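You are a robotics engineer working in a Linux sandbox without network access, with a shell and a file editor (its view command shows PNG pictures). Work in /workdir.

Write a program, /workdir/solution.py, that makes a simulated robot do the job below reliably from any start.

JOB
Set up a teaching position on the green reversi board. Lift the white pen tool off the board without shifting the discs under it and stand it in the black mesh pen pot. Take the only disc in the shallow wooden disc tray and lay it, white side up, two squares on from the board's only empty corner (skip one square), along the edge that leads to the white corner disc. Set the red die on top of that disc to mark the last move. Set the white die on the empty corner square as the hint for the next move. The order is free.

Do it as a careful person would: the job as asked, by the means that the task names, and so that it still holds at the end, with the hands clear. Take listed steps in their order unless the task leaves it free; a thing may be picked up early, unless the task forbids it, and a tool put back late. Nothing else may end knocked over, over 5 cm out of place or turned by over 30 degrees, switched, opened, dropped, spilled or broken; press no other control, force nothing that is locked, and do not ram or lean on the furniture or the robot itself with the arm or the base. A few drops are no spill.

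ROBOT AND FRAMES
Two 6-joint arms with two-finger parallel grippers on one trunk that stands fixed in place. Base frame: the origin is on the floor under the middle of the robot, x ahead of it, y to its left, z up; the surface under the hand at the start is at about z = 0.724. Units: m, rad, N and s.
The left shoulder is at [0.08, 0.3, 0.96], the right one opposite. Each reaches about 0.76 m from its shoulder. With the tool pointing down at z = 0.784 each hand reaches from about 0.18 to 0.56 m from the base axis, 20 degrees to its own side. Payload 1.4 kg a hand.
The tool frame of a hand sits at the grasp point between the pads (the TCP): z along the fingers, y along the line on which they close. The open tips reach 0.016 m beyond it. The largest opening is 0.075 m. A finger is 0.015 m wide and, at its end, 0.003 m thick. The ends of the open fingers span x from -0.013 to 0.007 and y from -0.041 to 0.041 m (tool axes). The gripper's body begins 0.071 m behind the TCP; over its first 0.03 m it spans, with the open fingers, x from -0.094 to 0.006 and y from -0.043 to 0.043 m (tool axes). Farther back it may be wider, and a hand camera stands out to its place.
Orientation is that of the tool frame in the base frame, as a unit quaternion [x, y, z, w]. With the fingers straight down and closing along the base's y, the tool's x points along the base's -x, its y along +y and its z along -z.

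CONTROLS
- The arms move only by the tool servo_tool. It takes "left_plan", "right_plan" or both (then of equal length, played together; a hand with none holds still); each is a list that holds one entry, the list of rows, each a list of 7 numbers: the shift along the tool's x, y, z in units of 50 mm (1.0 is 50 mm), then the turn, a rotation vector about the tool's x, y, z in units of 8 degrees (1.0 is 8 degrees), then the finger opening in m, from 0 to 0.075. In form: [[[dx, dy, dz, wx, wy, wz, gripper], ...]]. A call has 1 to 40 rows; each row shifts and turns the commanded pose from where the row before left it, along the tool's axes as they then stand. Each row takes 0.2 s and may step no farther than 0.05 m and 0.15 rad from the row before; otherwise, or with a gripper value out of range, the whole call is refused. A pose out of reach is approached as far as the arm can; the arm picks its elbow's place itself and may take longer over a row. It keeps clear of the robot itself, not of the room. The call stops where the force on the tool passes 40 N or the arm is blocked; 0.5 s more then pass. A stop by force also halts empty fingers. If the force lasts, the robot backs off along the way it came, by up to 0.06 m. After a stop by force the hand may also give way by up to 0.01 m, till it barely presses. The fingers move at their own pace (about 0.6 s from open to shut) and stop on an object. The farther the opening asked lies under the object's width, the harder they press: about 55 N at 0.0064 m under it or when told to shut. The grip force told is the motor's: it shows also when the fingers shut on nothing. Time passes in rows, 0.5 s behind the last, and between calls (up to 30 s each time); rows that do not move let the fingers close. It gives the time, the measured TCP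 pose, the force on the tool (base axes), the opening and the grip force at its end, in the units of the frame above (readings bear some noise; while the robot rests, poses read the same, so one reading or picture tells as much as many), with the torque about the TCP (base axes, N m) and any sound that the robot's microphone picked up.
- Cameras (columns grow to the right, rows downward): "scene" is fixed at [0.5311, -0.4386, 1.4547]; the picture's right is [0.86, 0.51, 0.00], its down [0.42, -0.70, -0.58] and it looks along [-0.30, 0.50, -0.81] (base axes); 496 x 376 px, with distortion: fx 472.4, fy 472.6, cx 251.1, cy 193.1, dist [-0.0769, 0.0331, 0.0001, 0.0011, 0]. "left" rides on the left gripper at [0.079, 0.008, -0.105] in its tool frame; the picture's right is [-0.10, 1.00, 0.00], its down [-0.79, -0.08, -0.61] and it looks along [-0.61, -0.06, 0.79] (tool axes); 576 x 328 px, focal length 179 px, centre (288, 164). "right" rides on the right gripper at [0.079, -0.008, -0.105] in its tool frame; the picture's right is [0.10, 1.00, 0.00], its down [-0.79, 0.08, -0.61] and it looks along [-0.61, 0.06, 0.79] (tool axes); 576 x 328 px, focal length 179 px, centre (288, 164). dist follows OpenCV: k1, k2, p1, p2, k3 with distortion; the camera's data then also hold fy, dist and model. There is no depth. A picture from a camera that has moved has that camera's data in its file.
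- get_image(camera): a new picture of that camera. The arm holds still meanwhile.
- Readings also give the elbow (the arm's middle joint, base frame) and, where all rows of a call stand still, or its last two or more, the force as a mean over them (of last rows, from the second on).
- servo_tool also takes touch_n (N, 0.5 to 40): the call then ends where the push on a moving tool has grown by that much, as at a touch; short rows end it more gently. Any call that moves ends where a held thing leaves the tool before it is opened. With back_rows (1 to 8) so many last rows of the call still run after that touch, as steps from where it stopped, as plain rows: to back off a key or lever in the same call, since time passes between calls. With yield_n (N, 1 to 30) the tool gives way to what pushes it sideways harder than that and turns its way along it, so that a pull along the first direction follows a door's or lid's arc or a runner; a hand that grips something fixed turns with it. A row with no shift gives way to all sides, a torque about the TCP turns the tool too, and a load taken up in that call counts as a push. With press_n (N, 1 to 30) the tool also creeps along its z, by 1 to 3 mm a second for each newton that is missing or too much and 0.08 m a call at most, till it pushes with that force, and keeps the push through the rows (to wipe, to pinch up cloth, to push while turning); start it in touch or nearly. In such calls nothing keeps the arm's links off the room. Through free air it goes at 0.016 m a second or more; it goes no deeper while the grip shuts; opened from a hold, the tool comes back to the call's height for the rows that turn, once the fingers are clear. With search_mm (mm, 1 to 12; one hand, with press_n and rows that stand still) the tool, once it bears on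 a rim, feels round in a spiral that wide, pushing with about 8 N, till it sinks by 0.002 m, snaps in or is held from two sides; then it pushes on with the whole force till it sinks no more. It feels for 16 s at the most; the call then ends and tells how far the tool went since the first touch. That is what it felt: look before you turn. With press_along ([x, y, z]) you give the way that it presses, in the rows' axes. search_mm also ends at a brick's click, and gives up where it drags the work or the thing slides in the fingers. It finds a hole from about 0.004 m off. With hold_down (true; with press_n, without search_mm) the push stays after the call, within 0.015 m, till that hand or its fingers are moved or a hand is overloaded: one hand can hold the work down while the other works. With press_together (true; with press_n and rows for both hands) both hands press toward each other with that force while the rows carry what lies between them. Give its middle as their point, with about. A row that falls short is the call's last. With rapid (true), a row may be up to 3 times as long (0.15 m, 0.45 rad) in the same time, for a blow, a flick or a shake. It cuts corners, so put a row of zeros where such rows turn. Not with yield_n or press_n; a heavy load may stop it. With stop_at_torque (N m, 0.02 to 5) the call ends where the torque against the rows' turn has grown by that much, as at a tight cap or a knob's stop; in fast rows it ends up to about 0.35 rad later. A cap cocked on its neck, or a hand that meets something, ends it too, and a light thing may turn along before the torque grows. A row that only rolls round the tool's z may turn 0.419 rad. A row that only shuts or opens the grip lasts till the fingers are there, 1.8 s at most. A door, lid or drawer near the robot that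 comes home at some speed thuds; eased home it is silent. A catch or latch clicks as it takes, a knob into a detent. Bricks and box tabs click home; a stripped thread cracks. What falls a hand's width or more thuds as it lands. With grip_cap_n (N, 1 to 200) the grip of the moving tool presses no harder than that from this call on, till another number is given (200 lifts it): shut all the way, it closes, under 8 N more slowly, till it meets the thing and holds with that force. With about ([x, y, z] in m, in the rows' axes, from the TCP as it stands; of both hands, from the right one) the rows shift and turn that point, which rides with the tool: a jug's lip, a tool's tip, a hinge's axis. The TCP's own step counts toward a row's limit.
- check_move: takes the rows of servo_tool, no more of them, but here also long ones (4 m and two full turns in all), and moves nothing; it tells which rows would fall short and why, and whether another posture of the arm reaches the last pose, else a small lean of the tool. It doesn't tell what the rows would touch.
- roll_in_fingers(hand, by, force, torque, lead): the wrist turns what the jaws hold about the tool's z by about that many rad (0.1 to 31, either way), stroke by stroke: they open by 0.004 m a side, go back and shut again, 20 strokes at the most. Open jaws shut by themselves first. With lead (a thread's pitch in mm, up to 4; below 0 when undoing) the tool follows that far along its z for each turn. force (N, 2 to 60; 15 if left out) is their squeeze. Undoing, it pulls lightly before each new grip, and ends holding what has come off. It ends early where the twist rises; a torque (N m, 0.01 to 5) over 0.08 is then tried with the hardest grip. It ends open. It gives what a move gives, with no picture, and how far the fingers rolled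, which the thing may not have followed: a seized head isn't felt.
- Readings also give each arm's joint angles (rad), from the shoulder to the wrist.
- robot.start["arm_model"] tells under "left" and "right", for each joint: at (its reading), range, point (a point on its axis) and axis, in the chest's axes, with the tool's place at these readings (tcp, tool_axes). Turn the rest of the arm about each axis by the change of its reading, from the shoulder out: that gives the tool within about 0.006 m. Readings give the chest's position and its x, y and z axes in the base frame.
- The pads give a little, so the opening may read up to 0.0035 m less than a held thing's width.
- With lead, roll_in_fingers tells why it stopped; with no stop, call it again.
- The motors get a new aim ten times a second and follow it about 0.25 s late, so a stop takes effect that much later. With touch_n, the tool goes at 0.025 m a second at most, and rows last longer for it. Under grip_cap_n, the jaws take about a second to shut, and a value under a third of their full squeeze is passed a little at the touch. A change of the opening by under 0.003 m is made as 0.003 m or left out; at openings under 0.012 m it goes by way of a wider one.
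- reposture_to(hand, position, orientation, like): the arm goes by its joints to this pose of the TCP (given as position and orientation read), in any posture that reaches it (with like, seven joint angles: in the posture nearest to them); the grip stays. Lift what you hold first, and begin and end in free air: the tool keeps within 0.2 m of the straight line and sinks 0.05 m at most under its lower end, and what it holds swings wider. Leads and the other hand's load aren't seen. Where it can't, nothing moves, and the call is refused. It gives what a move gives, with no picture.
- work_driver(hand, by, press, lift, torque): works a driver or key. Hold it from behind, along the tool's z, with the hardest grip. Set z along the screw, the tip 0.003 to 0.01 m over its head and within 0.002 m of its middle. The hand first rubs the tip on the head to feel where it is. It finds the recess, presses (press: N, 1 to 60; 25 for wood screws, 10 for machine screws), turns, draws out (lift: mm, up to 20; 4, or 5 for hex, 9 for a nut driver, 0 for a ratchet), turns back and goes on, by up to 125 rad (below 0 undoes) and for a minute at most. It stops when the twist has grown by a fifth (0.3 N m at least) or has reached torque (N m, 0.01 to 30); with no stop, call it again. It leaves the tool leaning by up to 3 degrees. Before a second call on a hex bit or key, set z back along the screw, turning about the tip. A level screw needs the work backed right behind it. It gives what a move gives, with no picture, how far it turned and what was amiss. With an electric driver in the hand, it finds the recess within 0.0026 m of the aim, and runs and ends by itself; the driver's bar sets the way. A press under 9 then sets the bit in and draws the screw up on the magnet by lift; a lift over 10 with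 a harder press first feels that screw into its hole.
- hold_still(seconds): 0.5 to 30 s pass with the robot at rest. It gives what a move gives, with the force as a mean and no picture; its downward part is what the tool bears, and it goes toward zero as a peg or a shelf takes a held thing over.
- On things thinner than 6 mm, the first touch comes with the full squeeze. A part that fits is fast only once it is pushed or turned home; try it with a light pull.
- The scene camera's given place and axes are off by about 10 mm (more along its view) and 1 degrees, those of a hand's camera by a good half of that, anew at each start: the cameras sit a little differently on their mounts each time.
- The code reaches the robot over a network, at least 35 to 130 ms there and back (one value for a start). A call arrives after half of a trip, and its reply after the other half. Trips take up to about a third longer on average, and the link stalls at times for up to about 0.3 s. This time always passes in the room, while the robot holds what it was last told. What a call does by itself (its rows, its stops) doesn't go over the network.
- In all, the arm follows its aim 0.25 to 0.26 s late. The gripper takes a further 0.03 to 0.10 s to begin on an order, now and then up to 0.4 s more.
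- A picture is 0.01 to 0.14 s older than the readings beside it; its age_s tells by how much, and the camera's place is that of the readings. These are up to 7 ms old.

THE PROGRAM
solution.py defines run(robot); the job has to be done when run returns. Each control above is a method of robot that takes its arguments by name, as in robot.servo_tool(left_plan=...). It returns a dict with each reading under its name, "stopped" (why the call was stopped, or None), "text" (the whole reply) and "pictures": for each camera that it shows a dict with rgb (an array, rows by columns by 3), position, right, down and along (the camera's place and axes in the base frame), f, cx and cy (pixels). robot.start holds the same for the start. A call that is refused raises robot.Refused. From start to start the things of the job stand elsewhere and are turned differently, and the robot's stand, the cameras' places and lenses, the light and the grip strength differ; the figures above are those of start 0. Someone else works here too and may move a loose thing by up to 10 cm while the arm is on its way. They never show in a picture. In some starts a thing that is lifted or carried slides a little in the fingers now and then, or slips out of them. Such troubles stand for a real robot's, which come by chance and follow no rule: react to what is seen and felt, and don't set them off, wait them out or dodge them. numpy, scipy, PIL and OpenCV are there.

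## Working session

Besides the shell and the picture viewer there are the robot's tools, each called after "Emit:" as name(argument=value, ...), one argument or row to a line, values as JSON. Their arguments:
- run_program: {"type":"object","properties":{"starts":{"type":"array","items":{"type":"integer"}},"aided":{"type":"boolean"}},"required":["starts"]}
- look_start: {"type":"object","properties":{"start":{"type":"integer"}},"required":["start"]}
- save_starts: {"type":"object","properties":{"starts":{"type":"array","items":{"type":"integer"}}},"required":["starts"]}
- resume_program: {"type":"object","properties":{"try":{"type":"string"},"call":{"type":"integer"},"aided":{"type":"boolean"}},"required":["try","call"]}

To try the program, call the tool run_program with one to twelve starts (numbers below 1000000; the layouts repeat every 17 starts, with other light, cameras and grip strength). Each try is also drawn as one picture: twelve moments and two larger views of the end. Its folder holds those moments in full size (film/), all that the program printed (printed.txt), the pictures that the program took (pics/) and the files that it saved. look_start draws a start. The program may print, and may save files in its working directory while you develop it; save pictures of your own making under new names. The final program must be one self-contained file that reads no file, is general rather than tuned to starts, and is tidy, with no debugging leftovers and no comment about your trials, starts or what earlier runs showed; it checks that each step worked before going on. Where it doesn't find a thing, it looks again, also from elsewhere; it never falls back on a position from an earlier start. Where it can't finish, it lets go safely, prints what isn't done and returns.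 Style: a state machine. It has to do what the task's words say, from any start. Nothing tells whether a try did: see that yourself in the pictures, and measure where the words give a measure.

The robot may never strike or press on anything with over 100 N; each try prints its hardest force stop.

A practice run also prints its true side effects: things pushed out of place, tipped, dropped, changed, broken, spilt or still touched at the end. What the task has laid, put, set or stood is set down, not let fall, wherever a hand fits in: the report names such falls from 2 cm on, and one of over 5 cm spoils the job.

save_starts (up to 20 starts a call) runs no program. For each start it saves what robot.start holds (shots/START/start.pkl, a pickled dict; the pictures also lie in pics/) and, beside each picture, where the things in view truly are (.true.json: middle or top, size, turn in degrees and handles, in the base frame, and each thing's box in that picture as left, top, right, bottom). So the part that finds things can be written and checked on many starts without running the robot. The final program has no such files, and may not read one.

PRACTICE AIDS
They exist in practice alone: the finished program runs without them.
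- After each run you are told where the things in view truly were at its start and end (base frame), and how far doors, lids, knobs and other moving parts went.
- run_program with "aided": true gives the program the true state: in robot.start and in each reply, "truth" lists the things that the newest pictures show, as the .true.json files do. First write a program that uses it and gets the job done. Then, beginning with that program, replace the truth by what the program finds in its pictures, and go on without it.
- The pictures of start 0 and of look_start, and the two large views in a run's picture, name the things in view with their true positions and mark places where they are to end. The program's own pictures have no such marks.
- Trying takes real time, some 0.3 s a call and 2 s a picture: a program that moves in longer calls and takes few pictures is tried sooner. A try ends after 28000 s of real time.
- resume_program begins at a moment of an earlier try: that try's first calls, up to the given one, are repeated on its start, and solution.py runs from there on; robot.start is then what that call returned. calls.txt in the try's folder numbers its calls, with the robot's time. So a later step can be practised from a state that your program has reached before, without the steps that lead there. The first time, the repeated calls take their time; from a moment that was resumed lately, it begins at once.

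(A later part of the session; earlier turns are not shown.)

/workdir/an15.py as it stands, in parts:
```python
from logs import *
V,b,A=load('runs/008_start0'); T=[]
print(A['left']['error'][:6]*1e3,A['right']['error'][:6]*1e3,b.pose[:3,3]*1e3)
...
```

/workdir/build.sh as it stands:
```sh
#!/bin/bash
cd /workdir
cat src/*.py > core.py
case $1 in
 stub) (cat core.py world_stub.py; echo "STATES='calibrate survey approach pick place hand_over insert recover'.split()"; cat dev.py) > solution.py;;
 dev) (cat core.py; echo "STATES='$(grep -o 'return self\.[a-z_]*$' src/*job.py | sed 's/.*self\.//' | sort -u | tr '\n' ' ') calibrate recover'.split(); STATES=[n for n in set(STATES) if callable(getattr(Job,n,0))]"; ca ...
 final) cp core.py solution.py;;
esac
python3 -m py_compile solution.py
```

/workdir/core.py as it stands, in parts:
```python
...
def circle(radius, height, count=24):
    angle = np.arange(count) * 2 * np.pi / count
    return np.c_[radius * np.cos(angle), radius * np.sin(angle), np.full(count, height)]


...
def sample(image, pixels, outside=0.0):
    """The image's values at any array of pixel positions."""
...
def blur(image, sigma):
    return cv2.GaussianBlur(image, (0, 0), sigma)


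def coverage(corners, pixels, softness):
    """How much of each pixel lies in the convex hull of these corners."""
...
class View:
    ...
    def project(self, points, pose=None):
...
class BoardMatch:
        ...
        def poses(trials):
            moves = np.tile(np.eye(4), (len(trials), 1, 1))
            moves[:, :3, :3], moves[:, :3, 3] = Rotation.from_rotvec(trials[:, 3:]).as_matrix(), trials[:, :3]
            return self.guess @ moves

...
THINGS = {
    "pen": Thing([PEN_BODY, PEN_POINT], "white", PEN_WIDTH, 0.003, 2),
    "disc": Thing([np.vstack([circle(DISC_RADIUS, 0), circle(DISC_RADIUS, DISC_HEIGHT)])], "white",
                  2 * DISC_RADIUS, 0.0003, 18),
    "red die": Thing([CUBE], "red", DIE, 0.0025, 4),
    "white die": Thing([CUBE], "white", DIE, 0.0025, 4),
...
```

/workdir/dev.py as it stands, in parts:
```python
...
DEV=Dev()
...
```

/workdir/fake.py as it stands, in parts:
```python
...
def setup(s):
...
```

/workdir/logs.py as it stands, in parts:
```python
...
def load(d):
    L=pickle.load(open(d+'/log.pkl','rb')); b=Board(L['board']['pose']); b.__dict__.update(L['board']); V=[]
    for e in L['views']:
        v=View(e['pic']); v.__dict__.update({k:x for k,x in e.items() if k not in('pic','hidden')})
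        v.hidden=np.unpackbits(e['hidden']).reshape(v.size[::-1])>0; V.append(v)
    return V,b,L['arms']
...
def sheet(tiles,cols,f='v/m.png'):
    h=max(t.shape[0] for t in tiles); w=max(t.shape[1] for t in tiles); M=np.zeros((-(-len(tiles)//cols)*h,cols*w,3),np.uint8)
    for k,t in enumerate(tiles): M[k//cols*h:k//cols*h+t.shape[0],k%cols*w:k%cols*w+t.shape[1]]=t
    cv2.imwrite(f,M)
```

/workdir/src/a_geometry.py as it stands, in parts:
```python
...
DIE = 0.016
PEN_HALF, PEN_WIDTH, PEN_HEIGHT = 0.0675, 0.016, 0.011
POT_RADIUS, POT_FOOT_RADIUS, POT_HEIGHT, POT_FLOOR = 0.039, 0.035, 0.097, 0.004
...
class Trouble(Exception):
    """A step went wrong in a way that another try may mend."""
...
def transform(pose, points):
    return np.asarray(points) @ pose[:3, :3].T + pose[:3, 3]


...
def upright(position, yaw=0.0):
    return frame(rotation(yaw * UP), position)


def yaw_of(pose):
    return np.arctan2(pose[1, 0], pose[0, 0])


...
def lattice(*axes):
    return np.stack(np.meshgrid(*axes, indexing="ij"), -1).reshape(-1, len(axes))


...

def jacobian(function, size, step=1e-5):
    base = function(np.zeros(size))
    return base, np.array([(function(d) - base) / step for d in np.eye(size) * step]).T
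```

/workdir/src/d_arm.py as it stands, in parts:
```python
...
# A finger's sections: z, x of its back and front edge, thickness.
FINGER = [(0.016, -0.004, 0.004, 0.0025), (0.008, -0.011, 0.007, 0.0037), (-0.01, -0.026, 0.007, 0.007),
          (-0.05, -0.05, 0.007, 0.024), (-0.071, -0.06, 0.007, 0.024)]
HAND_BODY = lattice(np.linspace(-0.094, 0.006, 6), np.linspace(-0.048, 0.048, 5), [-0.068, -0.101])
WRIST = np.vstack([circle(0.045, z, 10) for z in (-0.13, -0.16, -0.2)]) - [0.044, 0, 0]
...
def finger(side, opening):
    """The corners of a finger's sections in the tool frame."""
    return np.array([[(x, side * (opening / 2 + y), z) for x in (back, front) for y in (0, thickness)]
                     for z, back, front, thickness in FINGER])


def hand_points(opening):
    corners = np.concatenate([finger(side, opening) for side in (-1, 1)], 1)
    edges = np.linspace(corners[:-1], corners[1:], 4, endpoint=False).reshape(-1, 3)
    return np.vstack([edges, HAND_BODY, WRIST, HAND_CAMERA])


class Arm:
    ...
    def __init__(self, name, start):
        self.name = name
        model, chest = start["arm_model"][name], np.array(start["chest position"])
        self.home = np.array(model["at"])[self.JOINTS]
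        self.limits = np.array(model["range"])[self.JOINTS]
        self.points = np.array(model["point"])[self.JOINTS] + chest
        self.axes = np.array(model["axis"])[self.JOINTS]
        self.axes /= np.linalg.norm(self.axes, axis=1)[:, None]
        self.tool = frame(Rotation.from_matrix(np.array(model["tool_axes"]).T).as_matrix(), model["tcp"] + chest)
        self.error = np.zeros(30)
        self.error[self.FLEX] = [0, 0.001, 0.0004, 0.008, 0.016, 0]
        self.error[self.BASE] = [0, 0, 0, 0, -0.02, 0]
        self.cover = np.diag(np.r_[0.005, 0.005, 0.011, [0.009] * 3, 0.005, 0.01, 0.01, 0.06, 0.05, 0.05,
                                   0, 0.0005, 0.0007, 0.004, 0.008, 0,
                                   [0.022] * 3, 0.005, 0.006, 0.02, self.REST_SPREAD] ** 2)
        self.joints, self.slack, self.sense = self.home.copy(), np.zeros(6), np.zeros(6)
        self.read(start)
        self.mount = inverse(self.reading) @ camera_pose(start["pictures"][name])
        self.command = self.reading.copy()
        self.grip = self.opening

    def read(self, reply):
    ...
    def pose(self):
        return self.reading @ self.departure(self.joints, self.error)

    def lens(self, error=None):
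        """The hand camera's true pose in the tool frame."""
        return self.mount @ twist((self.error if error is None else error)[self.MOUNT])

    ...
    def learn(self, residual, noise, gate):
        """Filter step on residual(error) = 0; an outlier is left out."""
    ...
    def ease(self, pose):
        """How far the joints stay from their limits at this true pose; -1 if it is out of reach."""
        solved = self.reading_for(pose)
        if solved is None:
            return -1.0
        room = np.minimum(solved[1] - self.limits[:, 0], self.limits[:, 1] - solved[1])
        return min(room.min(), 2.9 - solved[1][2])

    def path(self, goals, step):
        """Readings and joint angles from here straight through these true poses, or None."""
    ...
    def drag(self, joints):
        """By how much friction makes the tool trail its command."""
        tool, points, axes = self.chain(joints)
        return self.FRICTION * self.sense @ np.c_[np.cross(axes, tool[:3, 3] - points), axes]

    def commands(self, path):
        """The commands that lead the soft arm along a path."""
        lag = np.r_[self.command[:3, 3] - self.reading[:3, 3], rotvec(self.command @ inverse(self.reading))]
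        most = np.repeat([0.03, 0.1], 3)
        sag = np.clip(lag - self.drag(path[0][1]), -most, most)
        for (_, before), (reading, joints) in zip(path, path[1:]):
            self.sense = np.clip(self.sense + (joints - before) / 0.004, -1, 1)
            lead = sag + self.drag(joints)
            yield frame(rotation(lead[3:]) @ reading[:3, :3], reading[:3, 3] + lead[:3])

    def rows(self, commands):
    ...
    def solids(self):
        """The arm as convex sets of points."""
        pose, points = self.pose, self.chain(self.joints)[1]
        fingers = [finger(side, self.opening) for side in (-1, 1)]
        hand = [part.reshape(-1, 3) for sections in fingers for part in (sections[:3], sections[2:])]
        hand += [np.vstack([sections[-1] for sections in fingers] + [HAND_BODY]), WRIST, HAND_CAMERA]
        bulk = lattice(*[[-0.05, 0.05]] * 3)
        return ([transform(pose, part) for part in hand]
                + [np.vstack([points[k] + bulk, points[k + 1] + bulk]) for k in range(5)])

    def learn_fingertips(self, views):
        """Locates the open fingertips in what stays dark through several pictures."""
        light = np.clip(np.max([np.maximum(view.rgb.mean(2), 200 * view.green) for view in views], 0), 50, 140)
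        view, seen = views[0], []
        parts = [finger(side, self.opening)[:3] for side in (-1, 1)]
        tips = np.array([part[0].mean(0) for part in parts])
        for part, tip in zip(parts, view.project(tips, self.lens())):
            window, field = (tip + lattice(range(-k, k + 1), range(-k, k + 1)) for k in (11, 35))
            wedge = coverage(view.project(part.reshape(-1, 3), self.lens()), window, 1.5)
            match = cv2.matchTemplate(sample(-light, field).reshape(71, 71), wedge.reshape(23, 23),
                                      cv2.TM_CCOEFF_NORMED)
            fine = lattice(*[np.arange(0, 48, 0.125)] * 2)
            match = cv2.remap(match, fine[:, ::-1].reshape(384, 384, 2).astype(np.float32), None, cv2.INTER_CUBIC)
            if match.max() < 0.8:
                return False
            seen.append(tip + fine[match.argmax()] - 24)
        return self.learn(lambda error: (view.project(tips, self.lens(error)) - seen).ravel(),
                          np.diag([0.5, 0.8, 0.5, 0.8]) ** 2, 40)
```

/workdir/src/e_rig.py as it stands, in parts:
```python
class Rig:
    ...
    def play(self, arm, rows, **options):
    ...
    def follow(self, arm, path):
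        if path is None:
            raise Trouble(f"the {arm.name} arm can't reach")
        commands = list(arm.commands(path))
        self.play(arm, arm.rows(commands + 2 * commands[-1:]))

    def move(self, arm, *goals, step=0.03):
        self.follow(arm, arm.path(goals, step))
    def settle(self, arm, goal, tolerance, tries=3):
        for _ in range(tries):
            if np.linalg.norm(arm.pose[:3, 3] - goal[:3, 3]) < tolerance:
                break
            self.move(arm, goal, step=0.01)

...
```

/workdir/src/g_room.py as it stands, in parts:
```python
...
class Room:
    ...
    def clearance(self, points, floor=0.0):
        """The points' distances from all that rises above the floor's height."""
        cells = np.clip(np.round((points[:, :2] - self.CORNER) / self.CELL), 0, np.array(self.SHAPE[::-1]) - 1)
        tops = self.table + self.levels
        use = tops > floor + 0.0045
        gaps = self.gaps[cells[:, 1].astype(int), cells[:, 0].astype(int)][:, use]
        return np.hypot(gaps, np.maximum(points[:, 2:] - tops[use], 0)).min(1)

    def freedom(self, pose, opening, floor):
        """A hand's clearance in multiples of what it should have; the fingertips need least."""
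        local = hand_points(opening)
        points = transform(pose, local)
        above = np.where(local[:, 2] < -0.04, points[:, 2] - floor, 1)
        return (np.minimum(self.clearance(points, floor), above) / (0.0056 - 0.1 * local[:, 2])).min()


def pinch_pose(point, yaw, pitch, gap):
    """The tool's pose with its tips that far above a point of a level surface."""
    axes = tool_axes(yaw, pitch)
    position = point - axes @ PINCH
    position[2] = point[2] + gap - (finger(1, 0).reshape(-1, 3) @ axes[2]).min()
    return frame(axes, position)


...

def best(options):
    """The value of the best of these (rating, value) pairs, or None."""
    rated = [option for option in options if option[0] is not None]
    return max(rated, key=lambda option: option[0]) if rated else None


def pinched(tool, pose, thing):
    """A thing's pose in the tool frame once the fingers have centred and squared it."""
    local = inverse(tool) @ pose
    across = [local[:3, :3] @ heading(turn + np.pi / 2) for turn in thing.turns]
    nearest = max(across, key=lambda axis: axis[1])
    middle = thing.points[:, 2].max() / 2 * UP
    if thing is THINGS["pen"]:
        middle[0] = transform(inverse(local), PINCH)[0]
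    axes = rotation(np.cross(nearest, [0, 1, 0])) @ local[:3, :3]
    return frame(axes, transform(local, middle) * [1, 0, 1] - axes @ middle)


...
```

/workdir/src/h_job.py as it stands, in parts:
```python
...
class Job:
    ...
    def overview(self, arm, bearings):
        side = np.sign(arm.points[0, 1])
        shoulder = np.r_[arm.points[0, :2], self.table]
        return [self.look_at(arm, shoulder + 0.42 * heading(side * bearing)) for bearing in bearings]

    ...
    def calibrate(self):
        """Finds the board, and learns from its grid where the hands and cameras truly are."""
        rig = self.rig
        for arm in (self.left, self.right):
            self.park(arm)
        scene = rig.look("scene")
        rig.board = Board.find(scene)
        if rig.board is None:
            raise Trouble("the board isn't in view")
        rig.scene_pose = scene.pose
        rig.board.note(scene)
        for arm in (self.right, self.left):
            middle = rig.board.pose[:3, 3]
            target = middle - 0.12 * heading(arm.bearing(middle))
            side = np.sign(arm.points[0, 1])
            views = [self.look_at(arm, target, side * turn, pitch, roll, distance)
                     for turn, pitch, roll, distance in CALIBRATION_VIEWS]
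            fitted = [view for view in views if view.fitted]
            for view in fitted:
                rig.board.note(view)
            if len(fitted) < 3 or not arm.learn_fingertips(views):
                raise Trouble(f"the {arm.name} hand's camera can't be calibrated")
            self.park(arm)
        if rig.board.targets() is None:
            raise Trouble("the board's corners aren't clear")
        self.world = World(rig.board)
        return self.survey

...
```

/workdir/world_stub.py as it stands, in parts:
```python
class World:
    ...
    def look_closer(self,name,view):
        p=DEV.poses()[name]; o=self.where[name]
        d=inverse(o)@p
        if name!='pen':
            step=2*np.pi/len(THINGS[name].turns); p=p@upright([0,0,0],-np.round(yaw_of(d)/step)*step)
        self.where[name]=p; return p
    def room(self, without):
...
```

```bash
cd /workdir && python3 - <<'E'
s=open('src/d_arm.py').read()
i=s.index('FINGER = ['); j=s.index('HAND_BODY')
s=s[:i]+'''FINGER = [(0.016, -0.0027, 0.0065, 0.0021), (0.004, -0.011, 0.007, 0.0038), (-0.006, -0.019, 0.007, 0.0057),
          (-0.014, -0.026, 0.007, 0.007), (-0.053, -0.05, 0.007, 0.024), (-0.071, -0.06, 0.007, 0.024)]
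'''+s[j:]
s=s.replace("(sections[:3], sections[2:])","(sections[:4], sections[3:])")
s=s.replace("np.linspace(corners[:-1], corners[1:], 4, endpoint=False)","np.linspace(corners[:-1], corners[1:], 3, endpoint=False)")
i=s.index('    def learn_fingertips')
s=s[:i]+'''    def find_fingertip(self, view, side):
        """How well a fingertip stands out in a picture, and where."""
        part = finger(side, self.opening)[:3]
        tip = view.project(part[0].mean(0), self.lens())
        window, field = (tip + lattice(range(-k, k + 1), range(-k, k + 1)) for k in (9, 25))
        wedge = blur(coverage(view.project(part.reshape(-1, 3), self.lens()), window, 1).reshape(19, 19), 0.7)
        match = cv2.matchTemplate(-sample(view.rgb[..., 1], field).reshape(51, 51), wedge, cv2.TM_CCOEFF_NORMED)
        fine = lattice(*[np.arange(0, 32, 0.125)] * 2)
        match = cv2.remap(match, np.float32(fine[:, ::-1].reshape(256, 256, 2)), None, cv2.INTER_CUBIC)
        return match.max(), tip + fine[match.argmax()] - 16

    def learn_fingertips(self, views):
        """Ties the camera to the open fingertips, once each was seen before a plain background."""
        scores, seen = zip(*[best(self.find_fingertip(view, side) for view in views) for side in (-1, 1)])
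        tips = [finger(side, self.opening)[0].mean(0) for side in (-1, 1)]
        return min(scores) > 0.98 and self.learn(
            lambda error: (views[0].project(tips, self.lens(error)) - seen).ravel(), 0.3 ** 2 * np.eye(4), 40)


'''
s=s.replace('''        sag = np.clip(lag - self.drag(path[0][1]), -most, most)
''','''        if not self.pressing:
            self.sag = np.clip(lag - self.drag(path[0][1]), -most, most)
''').replace("lead = sag + self.drag","lead = self.sag + self.drag")
s=s.replace("        self.grip = self.opening\n","        self.grip, self.sag, self.pressing = self.opening, np.zeros(6), False\n")
open('src/d_arm.py','w').write(s)

s=open('src/g_room.py').read()
i=s.index('def best('); j=s.index('def pinched')
b=s[i:j]; s=s[:i]+s[j:]
open('src/g_room.py','w').write(s)
s=open('src/a_geometry.py').read()
s=s.replace("def jacobian(",b.replace("The value of the best of these (rating, value) pairs, or None.","The best of these (rating, value) pairs, or None.")+"def jacobian(")
s=s.replace("0.0675, 0.016, 0.011","0.0675, 0.012, 0.011")
open('src/a_geometry.py','w').write(s)

s=open('src/e_rig.py').read()
s=s.replace('''        self.play(arm, arm.rows(commands + 2 * commands[-1:]))
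''','''        self.play(arm, arm.rows(commands + 2 * commands[-1:]))
        arm.pressing = arm.force[2] > 4 and arm.reading[2, 3] - path[-1][0][2, 3] > 0.001
''').replace("if np.linalg.norm(arm.pose[:3, 3] - goal[:3, 3]) < tolerance:","if arm.pressing or np.linalg.norm(arm.pose[:3, 3] - goal[:3, 3]) < tolerance:")
open('src/e_rig.py','w').write(s)

s=open('src/h_job.py').read()
s=s.replace('''            if len(fitted) < 3 or not arm.learn_fingertips(views):
                raise Trouble(f"the {arm.name} hand's camera can't be calibrated")
''','''            bearings = [0.9, 0.5, 0.0, 0.7, 1.1, 0.25]
            while not arm.learn_fingertips(views):
                if len(fitted) < 3 or not bearings:
                    raise Trouble(f"the {arm.name} hand's camera can't be calibrated")
                views += self.overview(arm, [bearings.pop(0)])
''')
open('src/h_job.py','w').write(s)
s=open('world_stub.py').read()
s=s.replace("        p=DEV.poses()[name]; o","        p=DEV.poses()[name]; o").replace("self.where[name]=p; return p","if name=='pen': p=p@upright([0,-0.004,0])\n        self.where[name]=p; return p")
open('world_stub.py','w').write(s)
E
./build.sh stub; cat > an18.py <<'E'
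from fake import *
for s,n in ((10,'white die'),(14,'red die'),(3,'red die'),(0,'white die')):
    job=setup(s); w=job.world; p=w.where[n]; room=w.room(n); a=job.left; print(s,n,p[:3,3]*1e3,(w.where['pot']-p)[:2,3]*1e3,(DEV.poses()['gel']-p)[:2,3]*1e3,(w.where['tray']-p)[:2,3]*1e3)
    for t in THINGS[n].turns:
        yaw=yaw_of(p)+t; o=[]
        for pitch in (-15,-5,6,14,20,26,32,38):
            g=pinch_pose(p[:3,3],yaw,np.radians(pitch),0.0025); loc=hand_points(0.032); c=room.clearance(transform(g,loc),0.724)
            o.append('%.1f/%d/%.1f'%(room.freedom(g,0.032,0.724),loc[np.argmin(c/(0.0056-0.1*loc[:,2])),2]*1e3,a.ease(g)))
        print('  yaw %4.0f'%np.degrees(np.angle(np.exp(1j*yaw))),'  '.join(o))
E
python3 an18.py
```

```text
10 white die [511. 220. 724.] [-31.  70.] [ 97. -50.] [-121.  -70.]
  yaw -159 0.0/-53/-1.0  0.0/-53/-1.0  0.0/-68/-1.0  0.0/-68/-1.0  0.0/-68/-1.0  0.0/-53/-1.0  0.0/-53/-1.0  0.0/-53/-1.0
  yaw  -69 0.2/-101/0.3  0.2/-68/0.5  0.0/-90/0.7  0.0/-90/0.9  0.0/-90/1.0  0.0/-65/1.0  0.0/-53/1.0  0.0/-53/0.9
  yaw   21 0.0/-53/-1.0  0.0/-53/0.4  0.0/-53/0.7  0.0/-101/1.0  0.0/-68/1.1  0.0/-68/1.2  0.0/-53/1.0  0.0/-53/0.9
  yaw  111 0.0/-53/0.1  0.0/-53/0.1  0.0/-53/-1.0  0.0/-68/-1.0  0.0/-68/-1.0  0.2/-68/-1.0  0.4/-101/-1.0  0.2/-101/-1.0
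14 red die [500. 210. 724.] [-20.  80.] [108. -40.] [-110.  -60.]
  yaw   30 0.0/-65/-1.0  0.0/-68/0.5  0.0/-68/0.8  0.0/-68/1.0  0.0/-53/1.1  0.2/-68/1.2  0.3/-59/1.1  0.5/-68/1.0
  yaw  120 0.0/-53/-1.0  0.0/-53/-1.0  0.0/-53/-1.0  0.3/-68/-1.0  0.5/-68/-1.0  0.9/-68/-1.0  0.8/-101/-1.0  0.4/-101/-1.0
  yaw -150 0.9/-68/-1.0  0.0/-68/-1.0  0.0/-68/-1.0  0.0/-53/-1.0  0.0/-68/-1.0  0.0/-68/-1.0  0.0/-68/-1.0  0.0/-68/-1.0
  yaw  -60 0.3/-101/0.2  0.2/-68/0.5  0.0/-90/0.8  0.0/-90/0.9  0.0/-90/1.1  0.0/-68/1.2  0.0/-59/1.1  0.0/-53/1.0
3 red die [597. 194. 724.] [-67.  96.] [ 61. -24.] [-157.  -44.]
  yaw  -26 0.0/-53/-1.0  0.0/-53/-1.0  0.0/-59/-1.0  0.0/-90/0.5  0.0/-90/0.9  0.0/-90/1.0  0.0/-90/1.1  0.0/-101/1.1
  yaw   64 0.0/-101/-1.0  0.0/-68/-1.0  0.0/-68/-1.0  0.0/-68/-1.0  0.0/-68/-1.0  0.0/-68/0.4  0.2/-68/0.4  0.3/-53/0.5
  yaw  154 0.0/-59/-1.0  0.0/-68/-1.0  0.0/-68/-1.0  0.0/-90/-1.0  0.0/-90/-1.0  0.0/-90/-1.0  0.0/-65/-1.0  0.0/-53/-1.0
  yaw -116 0.3/-68/0.4  0.0/-68/0.3  0.0/-68/-1.0  0.0/-68/-1.0  0.0/-68/-1.0  0.0/-68/-1.0  0.0/-68/-1.0  0.2/-160/-1.0
0 white die [426. 247. 724.] [ 4. 93.] [132. -27.] [-86. -47.]
  yaw  -36 0.0/-68/0.5  0.2/-68/0.8  0.7/-68/1.0  0.0/-68/0.9  0.0/-68/0.8  0.0/-65/0.7  0.0/-53/0.6  0.0/-53/0.5
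  yaw   54 0.0/-53/0.7  0.0/-53/0.9  0.0/-53/1.0  0.3/-68/1.0  0.7/-68/0.9  1.3/-68/0.9  1.5/-8/0.8  0.6/-90/0.8
  yaw  144 0.0/-53/-1.0  0.0/-53/-1.0  0.0/-53/-1.0  0.0/-68/-1.0  0.3/-68/-1.0  0.7/-90/-1.0  0.5/-130/-1.0  0.5/-130/-1.0
  yaw -126 0.7/-11/0.2  0.6/-90/0.2  0.0/-90/0.1  0.0/-90/-1.0  0.0/-90/-1.0  0.0/-65/-1.0  0.0/-53/-1.0  0.0/-53/-1.0
```

```bash
cd /workdir && cat > an19.py <<'E'
from logs import *
V,b,A=load('runs/008_start0'); T=[]
for v in V:
    if v.call in (44,45,51,52,59,66):
        img=(255*(v.rgb[...,::-1]/255)**0.65).astype(np.uint8); s=1.4; img=cv2.resize(img,None,fx=s,fy=s,interpolation=cv2.INTER_CUBIC)
        for h,(tool,o) in v.tools.items():
            if h==v.camera: continue
            for p in v.project(transform(tool,hand_points(o))): cv2.circle(img,tuple(int(x) for x in (p+.5)*s),1,(0,0,255),-1)
        cv2.putText(img,str(v.call),(3,14),0,0.5,(0,255,255),1); T.append(img[:460])
sheet(T,2)
E
python3 an19.py
```

```text
(no output)
```

View /workdir/v/m.png

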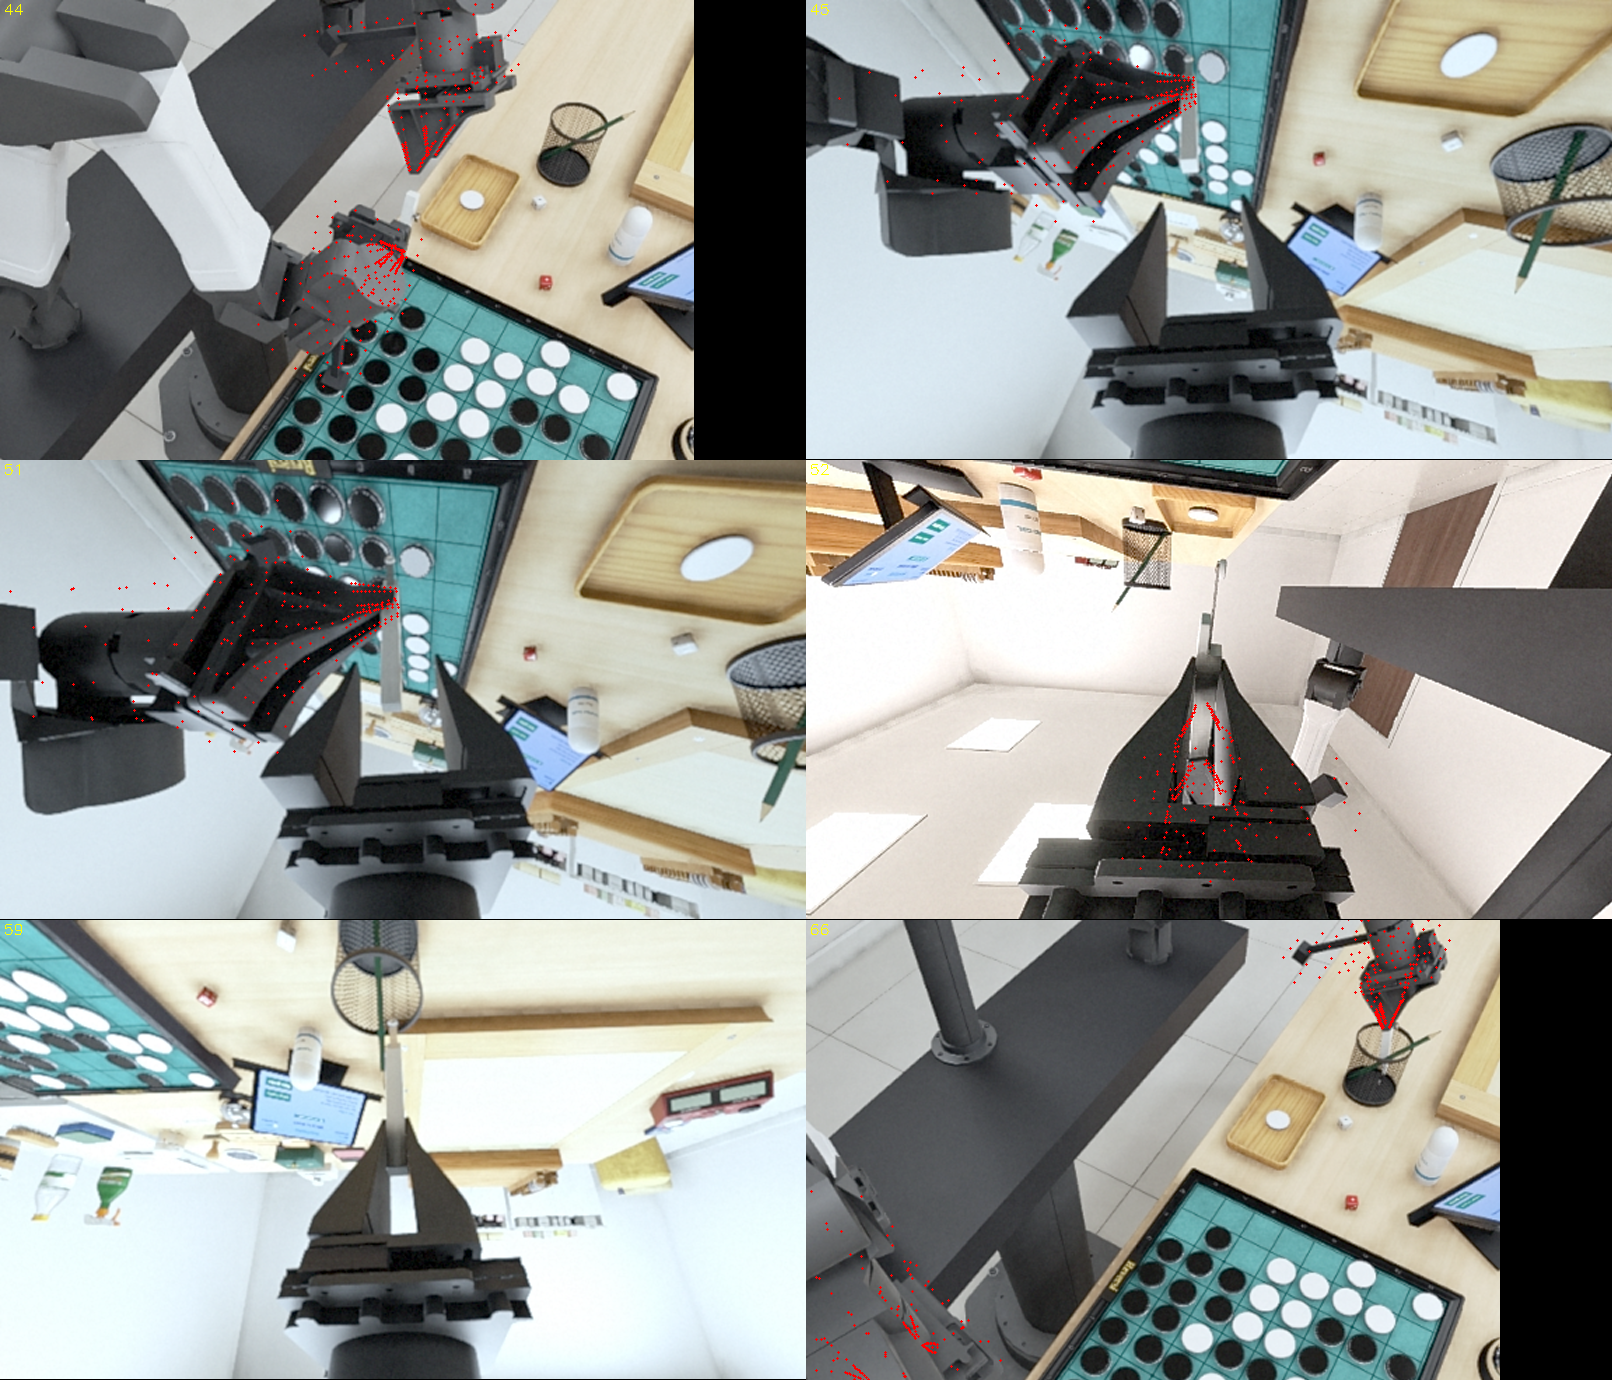

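```bash
cd /workdir && ls && wc -l src/*.py *.py && cat build.sh && cat src/a_geometry.py src/b_view.py
```

```text
__pycache__
an1.py
an10.py
an11.py
an12.py
an13.py
an14.py
an15.py
an16.py
an17.py
an18.py
an19.py
an2.py
an3.py
an4.py
an5.py
an6.py
an7.py
an8.py
an9.py
build.sh
cal.pkl
core.py
dev.py
exp2.py
exp3.py
exp4.py
exp5.py
exp_base.py
fake.py
kin.py
logs.py
mont.py
pics
rep.pkl
runs
shots
solution.py
src
start0
tab.py
v
vis.py
world_stub.py
   120 src/a_geometry.py
    89 src/b_view.py
   177 src/c_board.py
   241 src/d_arm.py
    59 src/e_rig.py
    39 src/f_things.py
   161 src/g_room.py
   240 src/h_job.py
    10 an1.py
    28 an10.py
    40 an11.py
    29 an12.py
    10 an13.py
    50 an14.py
     9 an15.py
    29 an16.py
    25 an17.py
     9 an18.py
    10 an19.py
    24 an2.py
    20 an3.py
    25 an4.py
    30 an5.py
    26 an6.py
    33 an7.py
    13 an8.py
     7 an9.py
  1126 core.py
    82 dev.py
    21 exp2.py
    27 exp3.py
    14 exp4.py
    24 exp5.py
    29 exp_base.py
    34 fake.py
    33 kin.py
    24 logs.py
    13 mont.py
  1245 solution.py
    12 tab.py
   120 vis.py
    36 world_stub.py
  4393 total
#!/bin/bash
cd /workdir
cat src/*.py > core.py
case $1 in
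 stub) (cat core.py world_stub.py; echo "STATES='calibrate survey approach pick place hand_over insert recover'.split()"; cat dev.py) > solution.py;;
 dev) (cat core.py; echo "STATES='$(grep -o 'return self\.[a-z_]*$' src/*job.py | sed 's/.*self\.//' | sort -u | tr '\n' ' ') calibrate recover'.split(); STATES=[n for n in set(STATES) if callable(getattr(Job,n,0))]"; cat dev.py) > solution.py;;
 final) cp core.py solution.py;;
esac
python3 -m py_compile solution.py
"""Set up a reversi teaching position with a two-armed robot.

The board's grid is the yardstick: every picture that shows it corrects a model of
where the hands and cameras truly are. A state machine surveys the table, does the
next open step, and surveys again until the position stands.
"""
import itertools

import cv2
import numpy as np
from scipy.optimize import minimize
from scipy.spatial.distance import cdist
from scipy.spatial.transform import Rotation

# Sizes of the things, in m.
TABLE_GUESS = 0.724
SQUARE = 0.042
BOARD_HEIGHT, BOARD_HALF, BOARD_RIM = 0.024, 0.190, 0.007
TRAY_HALF, TRAY_HEIGHT, TRAY_FLOOR = np.array([0.08, 0.0475]), 0.018, 0.0055
DISC_RADIUS, DISC_HEIGHT = 0.017, 0.0063
DIE = 0.016
PEN_HALF, PEN_WIDTH, PEN_HEIGHT = 0.0675, 0.012, 0.011
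POT_RADIUS, POT_FOOT_RADIUS, POT_HEIGHT, POT_FLOOR = 0.039, 0.035, 0.097, 0.004
PENCIL_LENGTH = 0.175

HOVER = 0.04  # height above a grasp at which the hand travels and looks
SPARE = 0.016  # opening beyond a thing's width
# Turn, pitch and roll of the tool in rad, and its height over the board in m.
CALIBRATION_VIEWS = [(0.0, 0.25, 0.0, 0.2), (0.8, 0.1, 0.2, 0.17), (-0.9, 0.45, -0.2, 0.17), (0.3, 0.55, 0.0, 0.1)]

UP = np.array([0.0, 0.0, 1.0])
FINGERS_DOWN = np.diag([-1.0, 1.0, -1.0])


class Trouble(Exception):
    """A step went wrong in a way that another try may mend."""


# ---------------------------------------------------------------- geometry

def rotation(vector):
    return cv2.Rodrigues(np.asarray(vector, float))[0]


def rotvec(matrix):
    return Rotation.from_matrix(matrix[:3, :3]).as_rotvec()


def frame(axes, origin):
    pose = np.eye(4)
    pose[:3, :3], pose[:3, 3] = axes, origin
    return pose


def inverse(pose):
    return frame(pose[:3, :3].T, -pose[:3, :3].T @ pose[:3, 3])


def twist(six):
    return frame(rotation(six[3:]), six[:3])


def untwist(pose):
    return np.r_[pose[:3, 3], rotvec(pose)]


def transform(pose, points):
    return np.asarray(points) @ pose[:3, :3].T + pose[:3, 3]


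def shifted(pose, shift):
    return frame(pose[:3, :3], pose[:3, 3] + shift)


def heading(angle):
    return np.array([np.cos(angle), np.sin(angle), 0.0])


def tool_axes(yaw, pitch, roll=0.0):
    """Fingers down, camera behind; a positive pitch leans the tips toward the yaw."""
    return rotation(yaw * UP) @ FINGERS_DOWN @ rotation([0, -pitch, 0]) @ rotation([roll, 0, 0])


def upright(position, yaw=0.0):
    return frame(rotation(yaw * UP), position)


def yaw_of(pose):
    return np.arctan2(pose[1, 0], pose[0, 0])


def unit(vector):
    return vector / np.linalg.norm(vector)


def apart(first, second):
    """The level distance of two poses."""
    return np.linalg.norm(first[:2, 3] - second[:2, 3])


def lattice(*axes):
    return np.stack(np.meshgrid(*axes, indexing="ij"), -1).reshape(-1, len(axes))


def circle(radius, height, count=24):
    angle = np.arange(count) * 2 * np.pi / count
    return np.c_[radius * np.cos(angle), radius * np.sin(angle), np.full(count, height)]


def best(options):
    """The best of these (rating, value) pairs, or None."""
    rated = [option for option in options if option[0] is not None]
    return max(rated, key=lambda option: option[0]) if rated else None


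def jacobian(function, size, step=1e-5):
    base = function(np.zeros(size))
    return base, np.array([(function(d) - base) / step for d in np.eye(size) * step]).T


# ---------------------------------------------------------------- pictures

def camera_pose(picture):
    axes = np.array([picture["right"], picture["down"], picture["along"]]).T
    return frame(Rotation.from_matrix(axes).as_matrix(), picture["position"])


def sample(image, pixels, outside=0.0):
    """The image's values at any array of pixel positions."""
    flat = np.asarray(pixels, np.float32).reshape(-1, 2)
    block = np.zeros((len(flat) // 1024 + 1, 1024, 2), np.float32)
    block.reshape(-1, 2)[:len(flat)] = flat
    values = cv2.remap(image, block, None, cv2.INTER_LINEAR, borderMode=cv2.BORDER_CONSTANT,
                       borderValue=[outside] * 4)
    return values.reshape((-1,) + image.shape[2:])[:len(flat)].reshape(np.shape(pixels)[:-1] + image.shape[2:])


def ramp(values, low, high):
    return np.clip((values - low) / (high - low), 0, 1).astype(np.float32)


def blur(image, sigma):
    return cv2.GaussianBlur(image, (0, 0), sigma)


def coverage(corners, pixels, softness):
    """How much of each pixel lies in the convex hull of these corners."""
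    hull = cv2.convexHull(corners.astype(np.float32))[:, 0]
    edge = np.roll(hull, -1, 0) - hull
    normal = edge[:, ::-1] * np.float32([1, -1]) / (np.linalg.norm(edge, axis=1)[:, None] + 1e-9)
    outside = (normal @ np.float32(pixels).T - (hull * normal).sum(1)[:, None]).max(0)
    return np.clip(0.5 - outside / softness, 0, 1)


def fill(image, corners, value):
    hull = cv2.convexHull(np.round(corners * 8).astype(np.int32))
    return cv2.fillConvexPoly(image, hull, value, shift=3)


class View:
    """A picture with its camera."""

    def __init__(self, picture):
        self.rgb = np.asarray(picture["rgb"], np.float32)
        self.size = np.array(self.rgb.shape[1::-1])
        self.focal = np.array([picture["f"], picture.get("fy", picture["f"])])
        self.centre = np.array([picture["cx"], picture["cy"]]) - 0.5
        self.distortion = np.array(picture.get("dist", np.zeros(5)), float)
        self.given = camera_pose(picture)
        self.pose = self.given.copy()
        red, green, blue = np.moveaxis(blur(self.rgb, 0.6), 2, 0)
        self.green = (ramp((np.minimum(green, 1.4 * blue) - red) / (red + green + blue + 40), 0.04, 0.10)
                      * ramp(1.35 * green - blue, 0, 15))

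    def project(self, points, pose=None):
        pose = self.pose if pose is None else pose
        local = (np.asarray(points) - pose[:3, 3]) @ pose[:3, :3]
        x, y = np.moveaxis(local[..., :2] / np.maximum(local[..., 2:], 1e-3), -1, 0)
        if self.distortion.any():
            k1, k2, p1, p2, k3 = self.distortion
            r = np.minimum(x * x + y * y, 2)
            scale = 1 + r * (k1 + r * (k2 + r * k3))
            x, y = (x * scale + 2 * p1 * x * y + p2 * (r + 2 * x * x),
                    y * scale + 2 * p2 * x * y + p1 * (r + 2 * y * y))
        return np.clip(np.stack([x, y], -1) * self.focal + self.centre, -5000, 5000)

    def rays(self, pixels):
        flat = (np.asarray(pixels, float) - self.centre) / self.focal
        if self.distortion.any():
            flat = cv2.undistortPoints(flat.reshape(-1, 1, 2), np.eye(3), self.distortion).reshape(flat.shape)
        return np.concatenate([flat, np.ones(flat.shape[:-1] + (1,))], -1)

    def ground(self, pixels, height):
        """Where the pixels' rays meet a level plane."""
        rays = self.rays(pixels) @ self.pose[:3, :3].T
        return self.pose[:3, 3] + rays * (height - self.pose[2, 3]) / np.minimum(rays[..., 2:], -1e-3)

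    def inside(self, pixels, margin=2):
        return ((pixels >= margin) & (pixels <= self.size - 1 - margin)).all(-1)

    def silhouette(self, solids, margin=0):
        mask = np.zeros(self.size[::-1], np.uint8)
        for solid in solids:
            ahead = solid[(solid - self.pose[:3, 3]) @ self.pose[:3, 2] > 0.04]
            if len(ahead) > 2:
                fill(mask, self.project(ahead), 1)
        return cv2.dilate(mask, np.ones((2 * margin + 1,) * 2)) > 0
```

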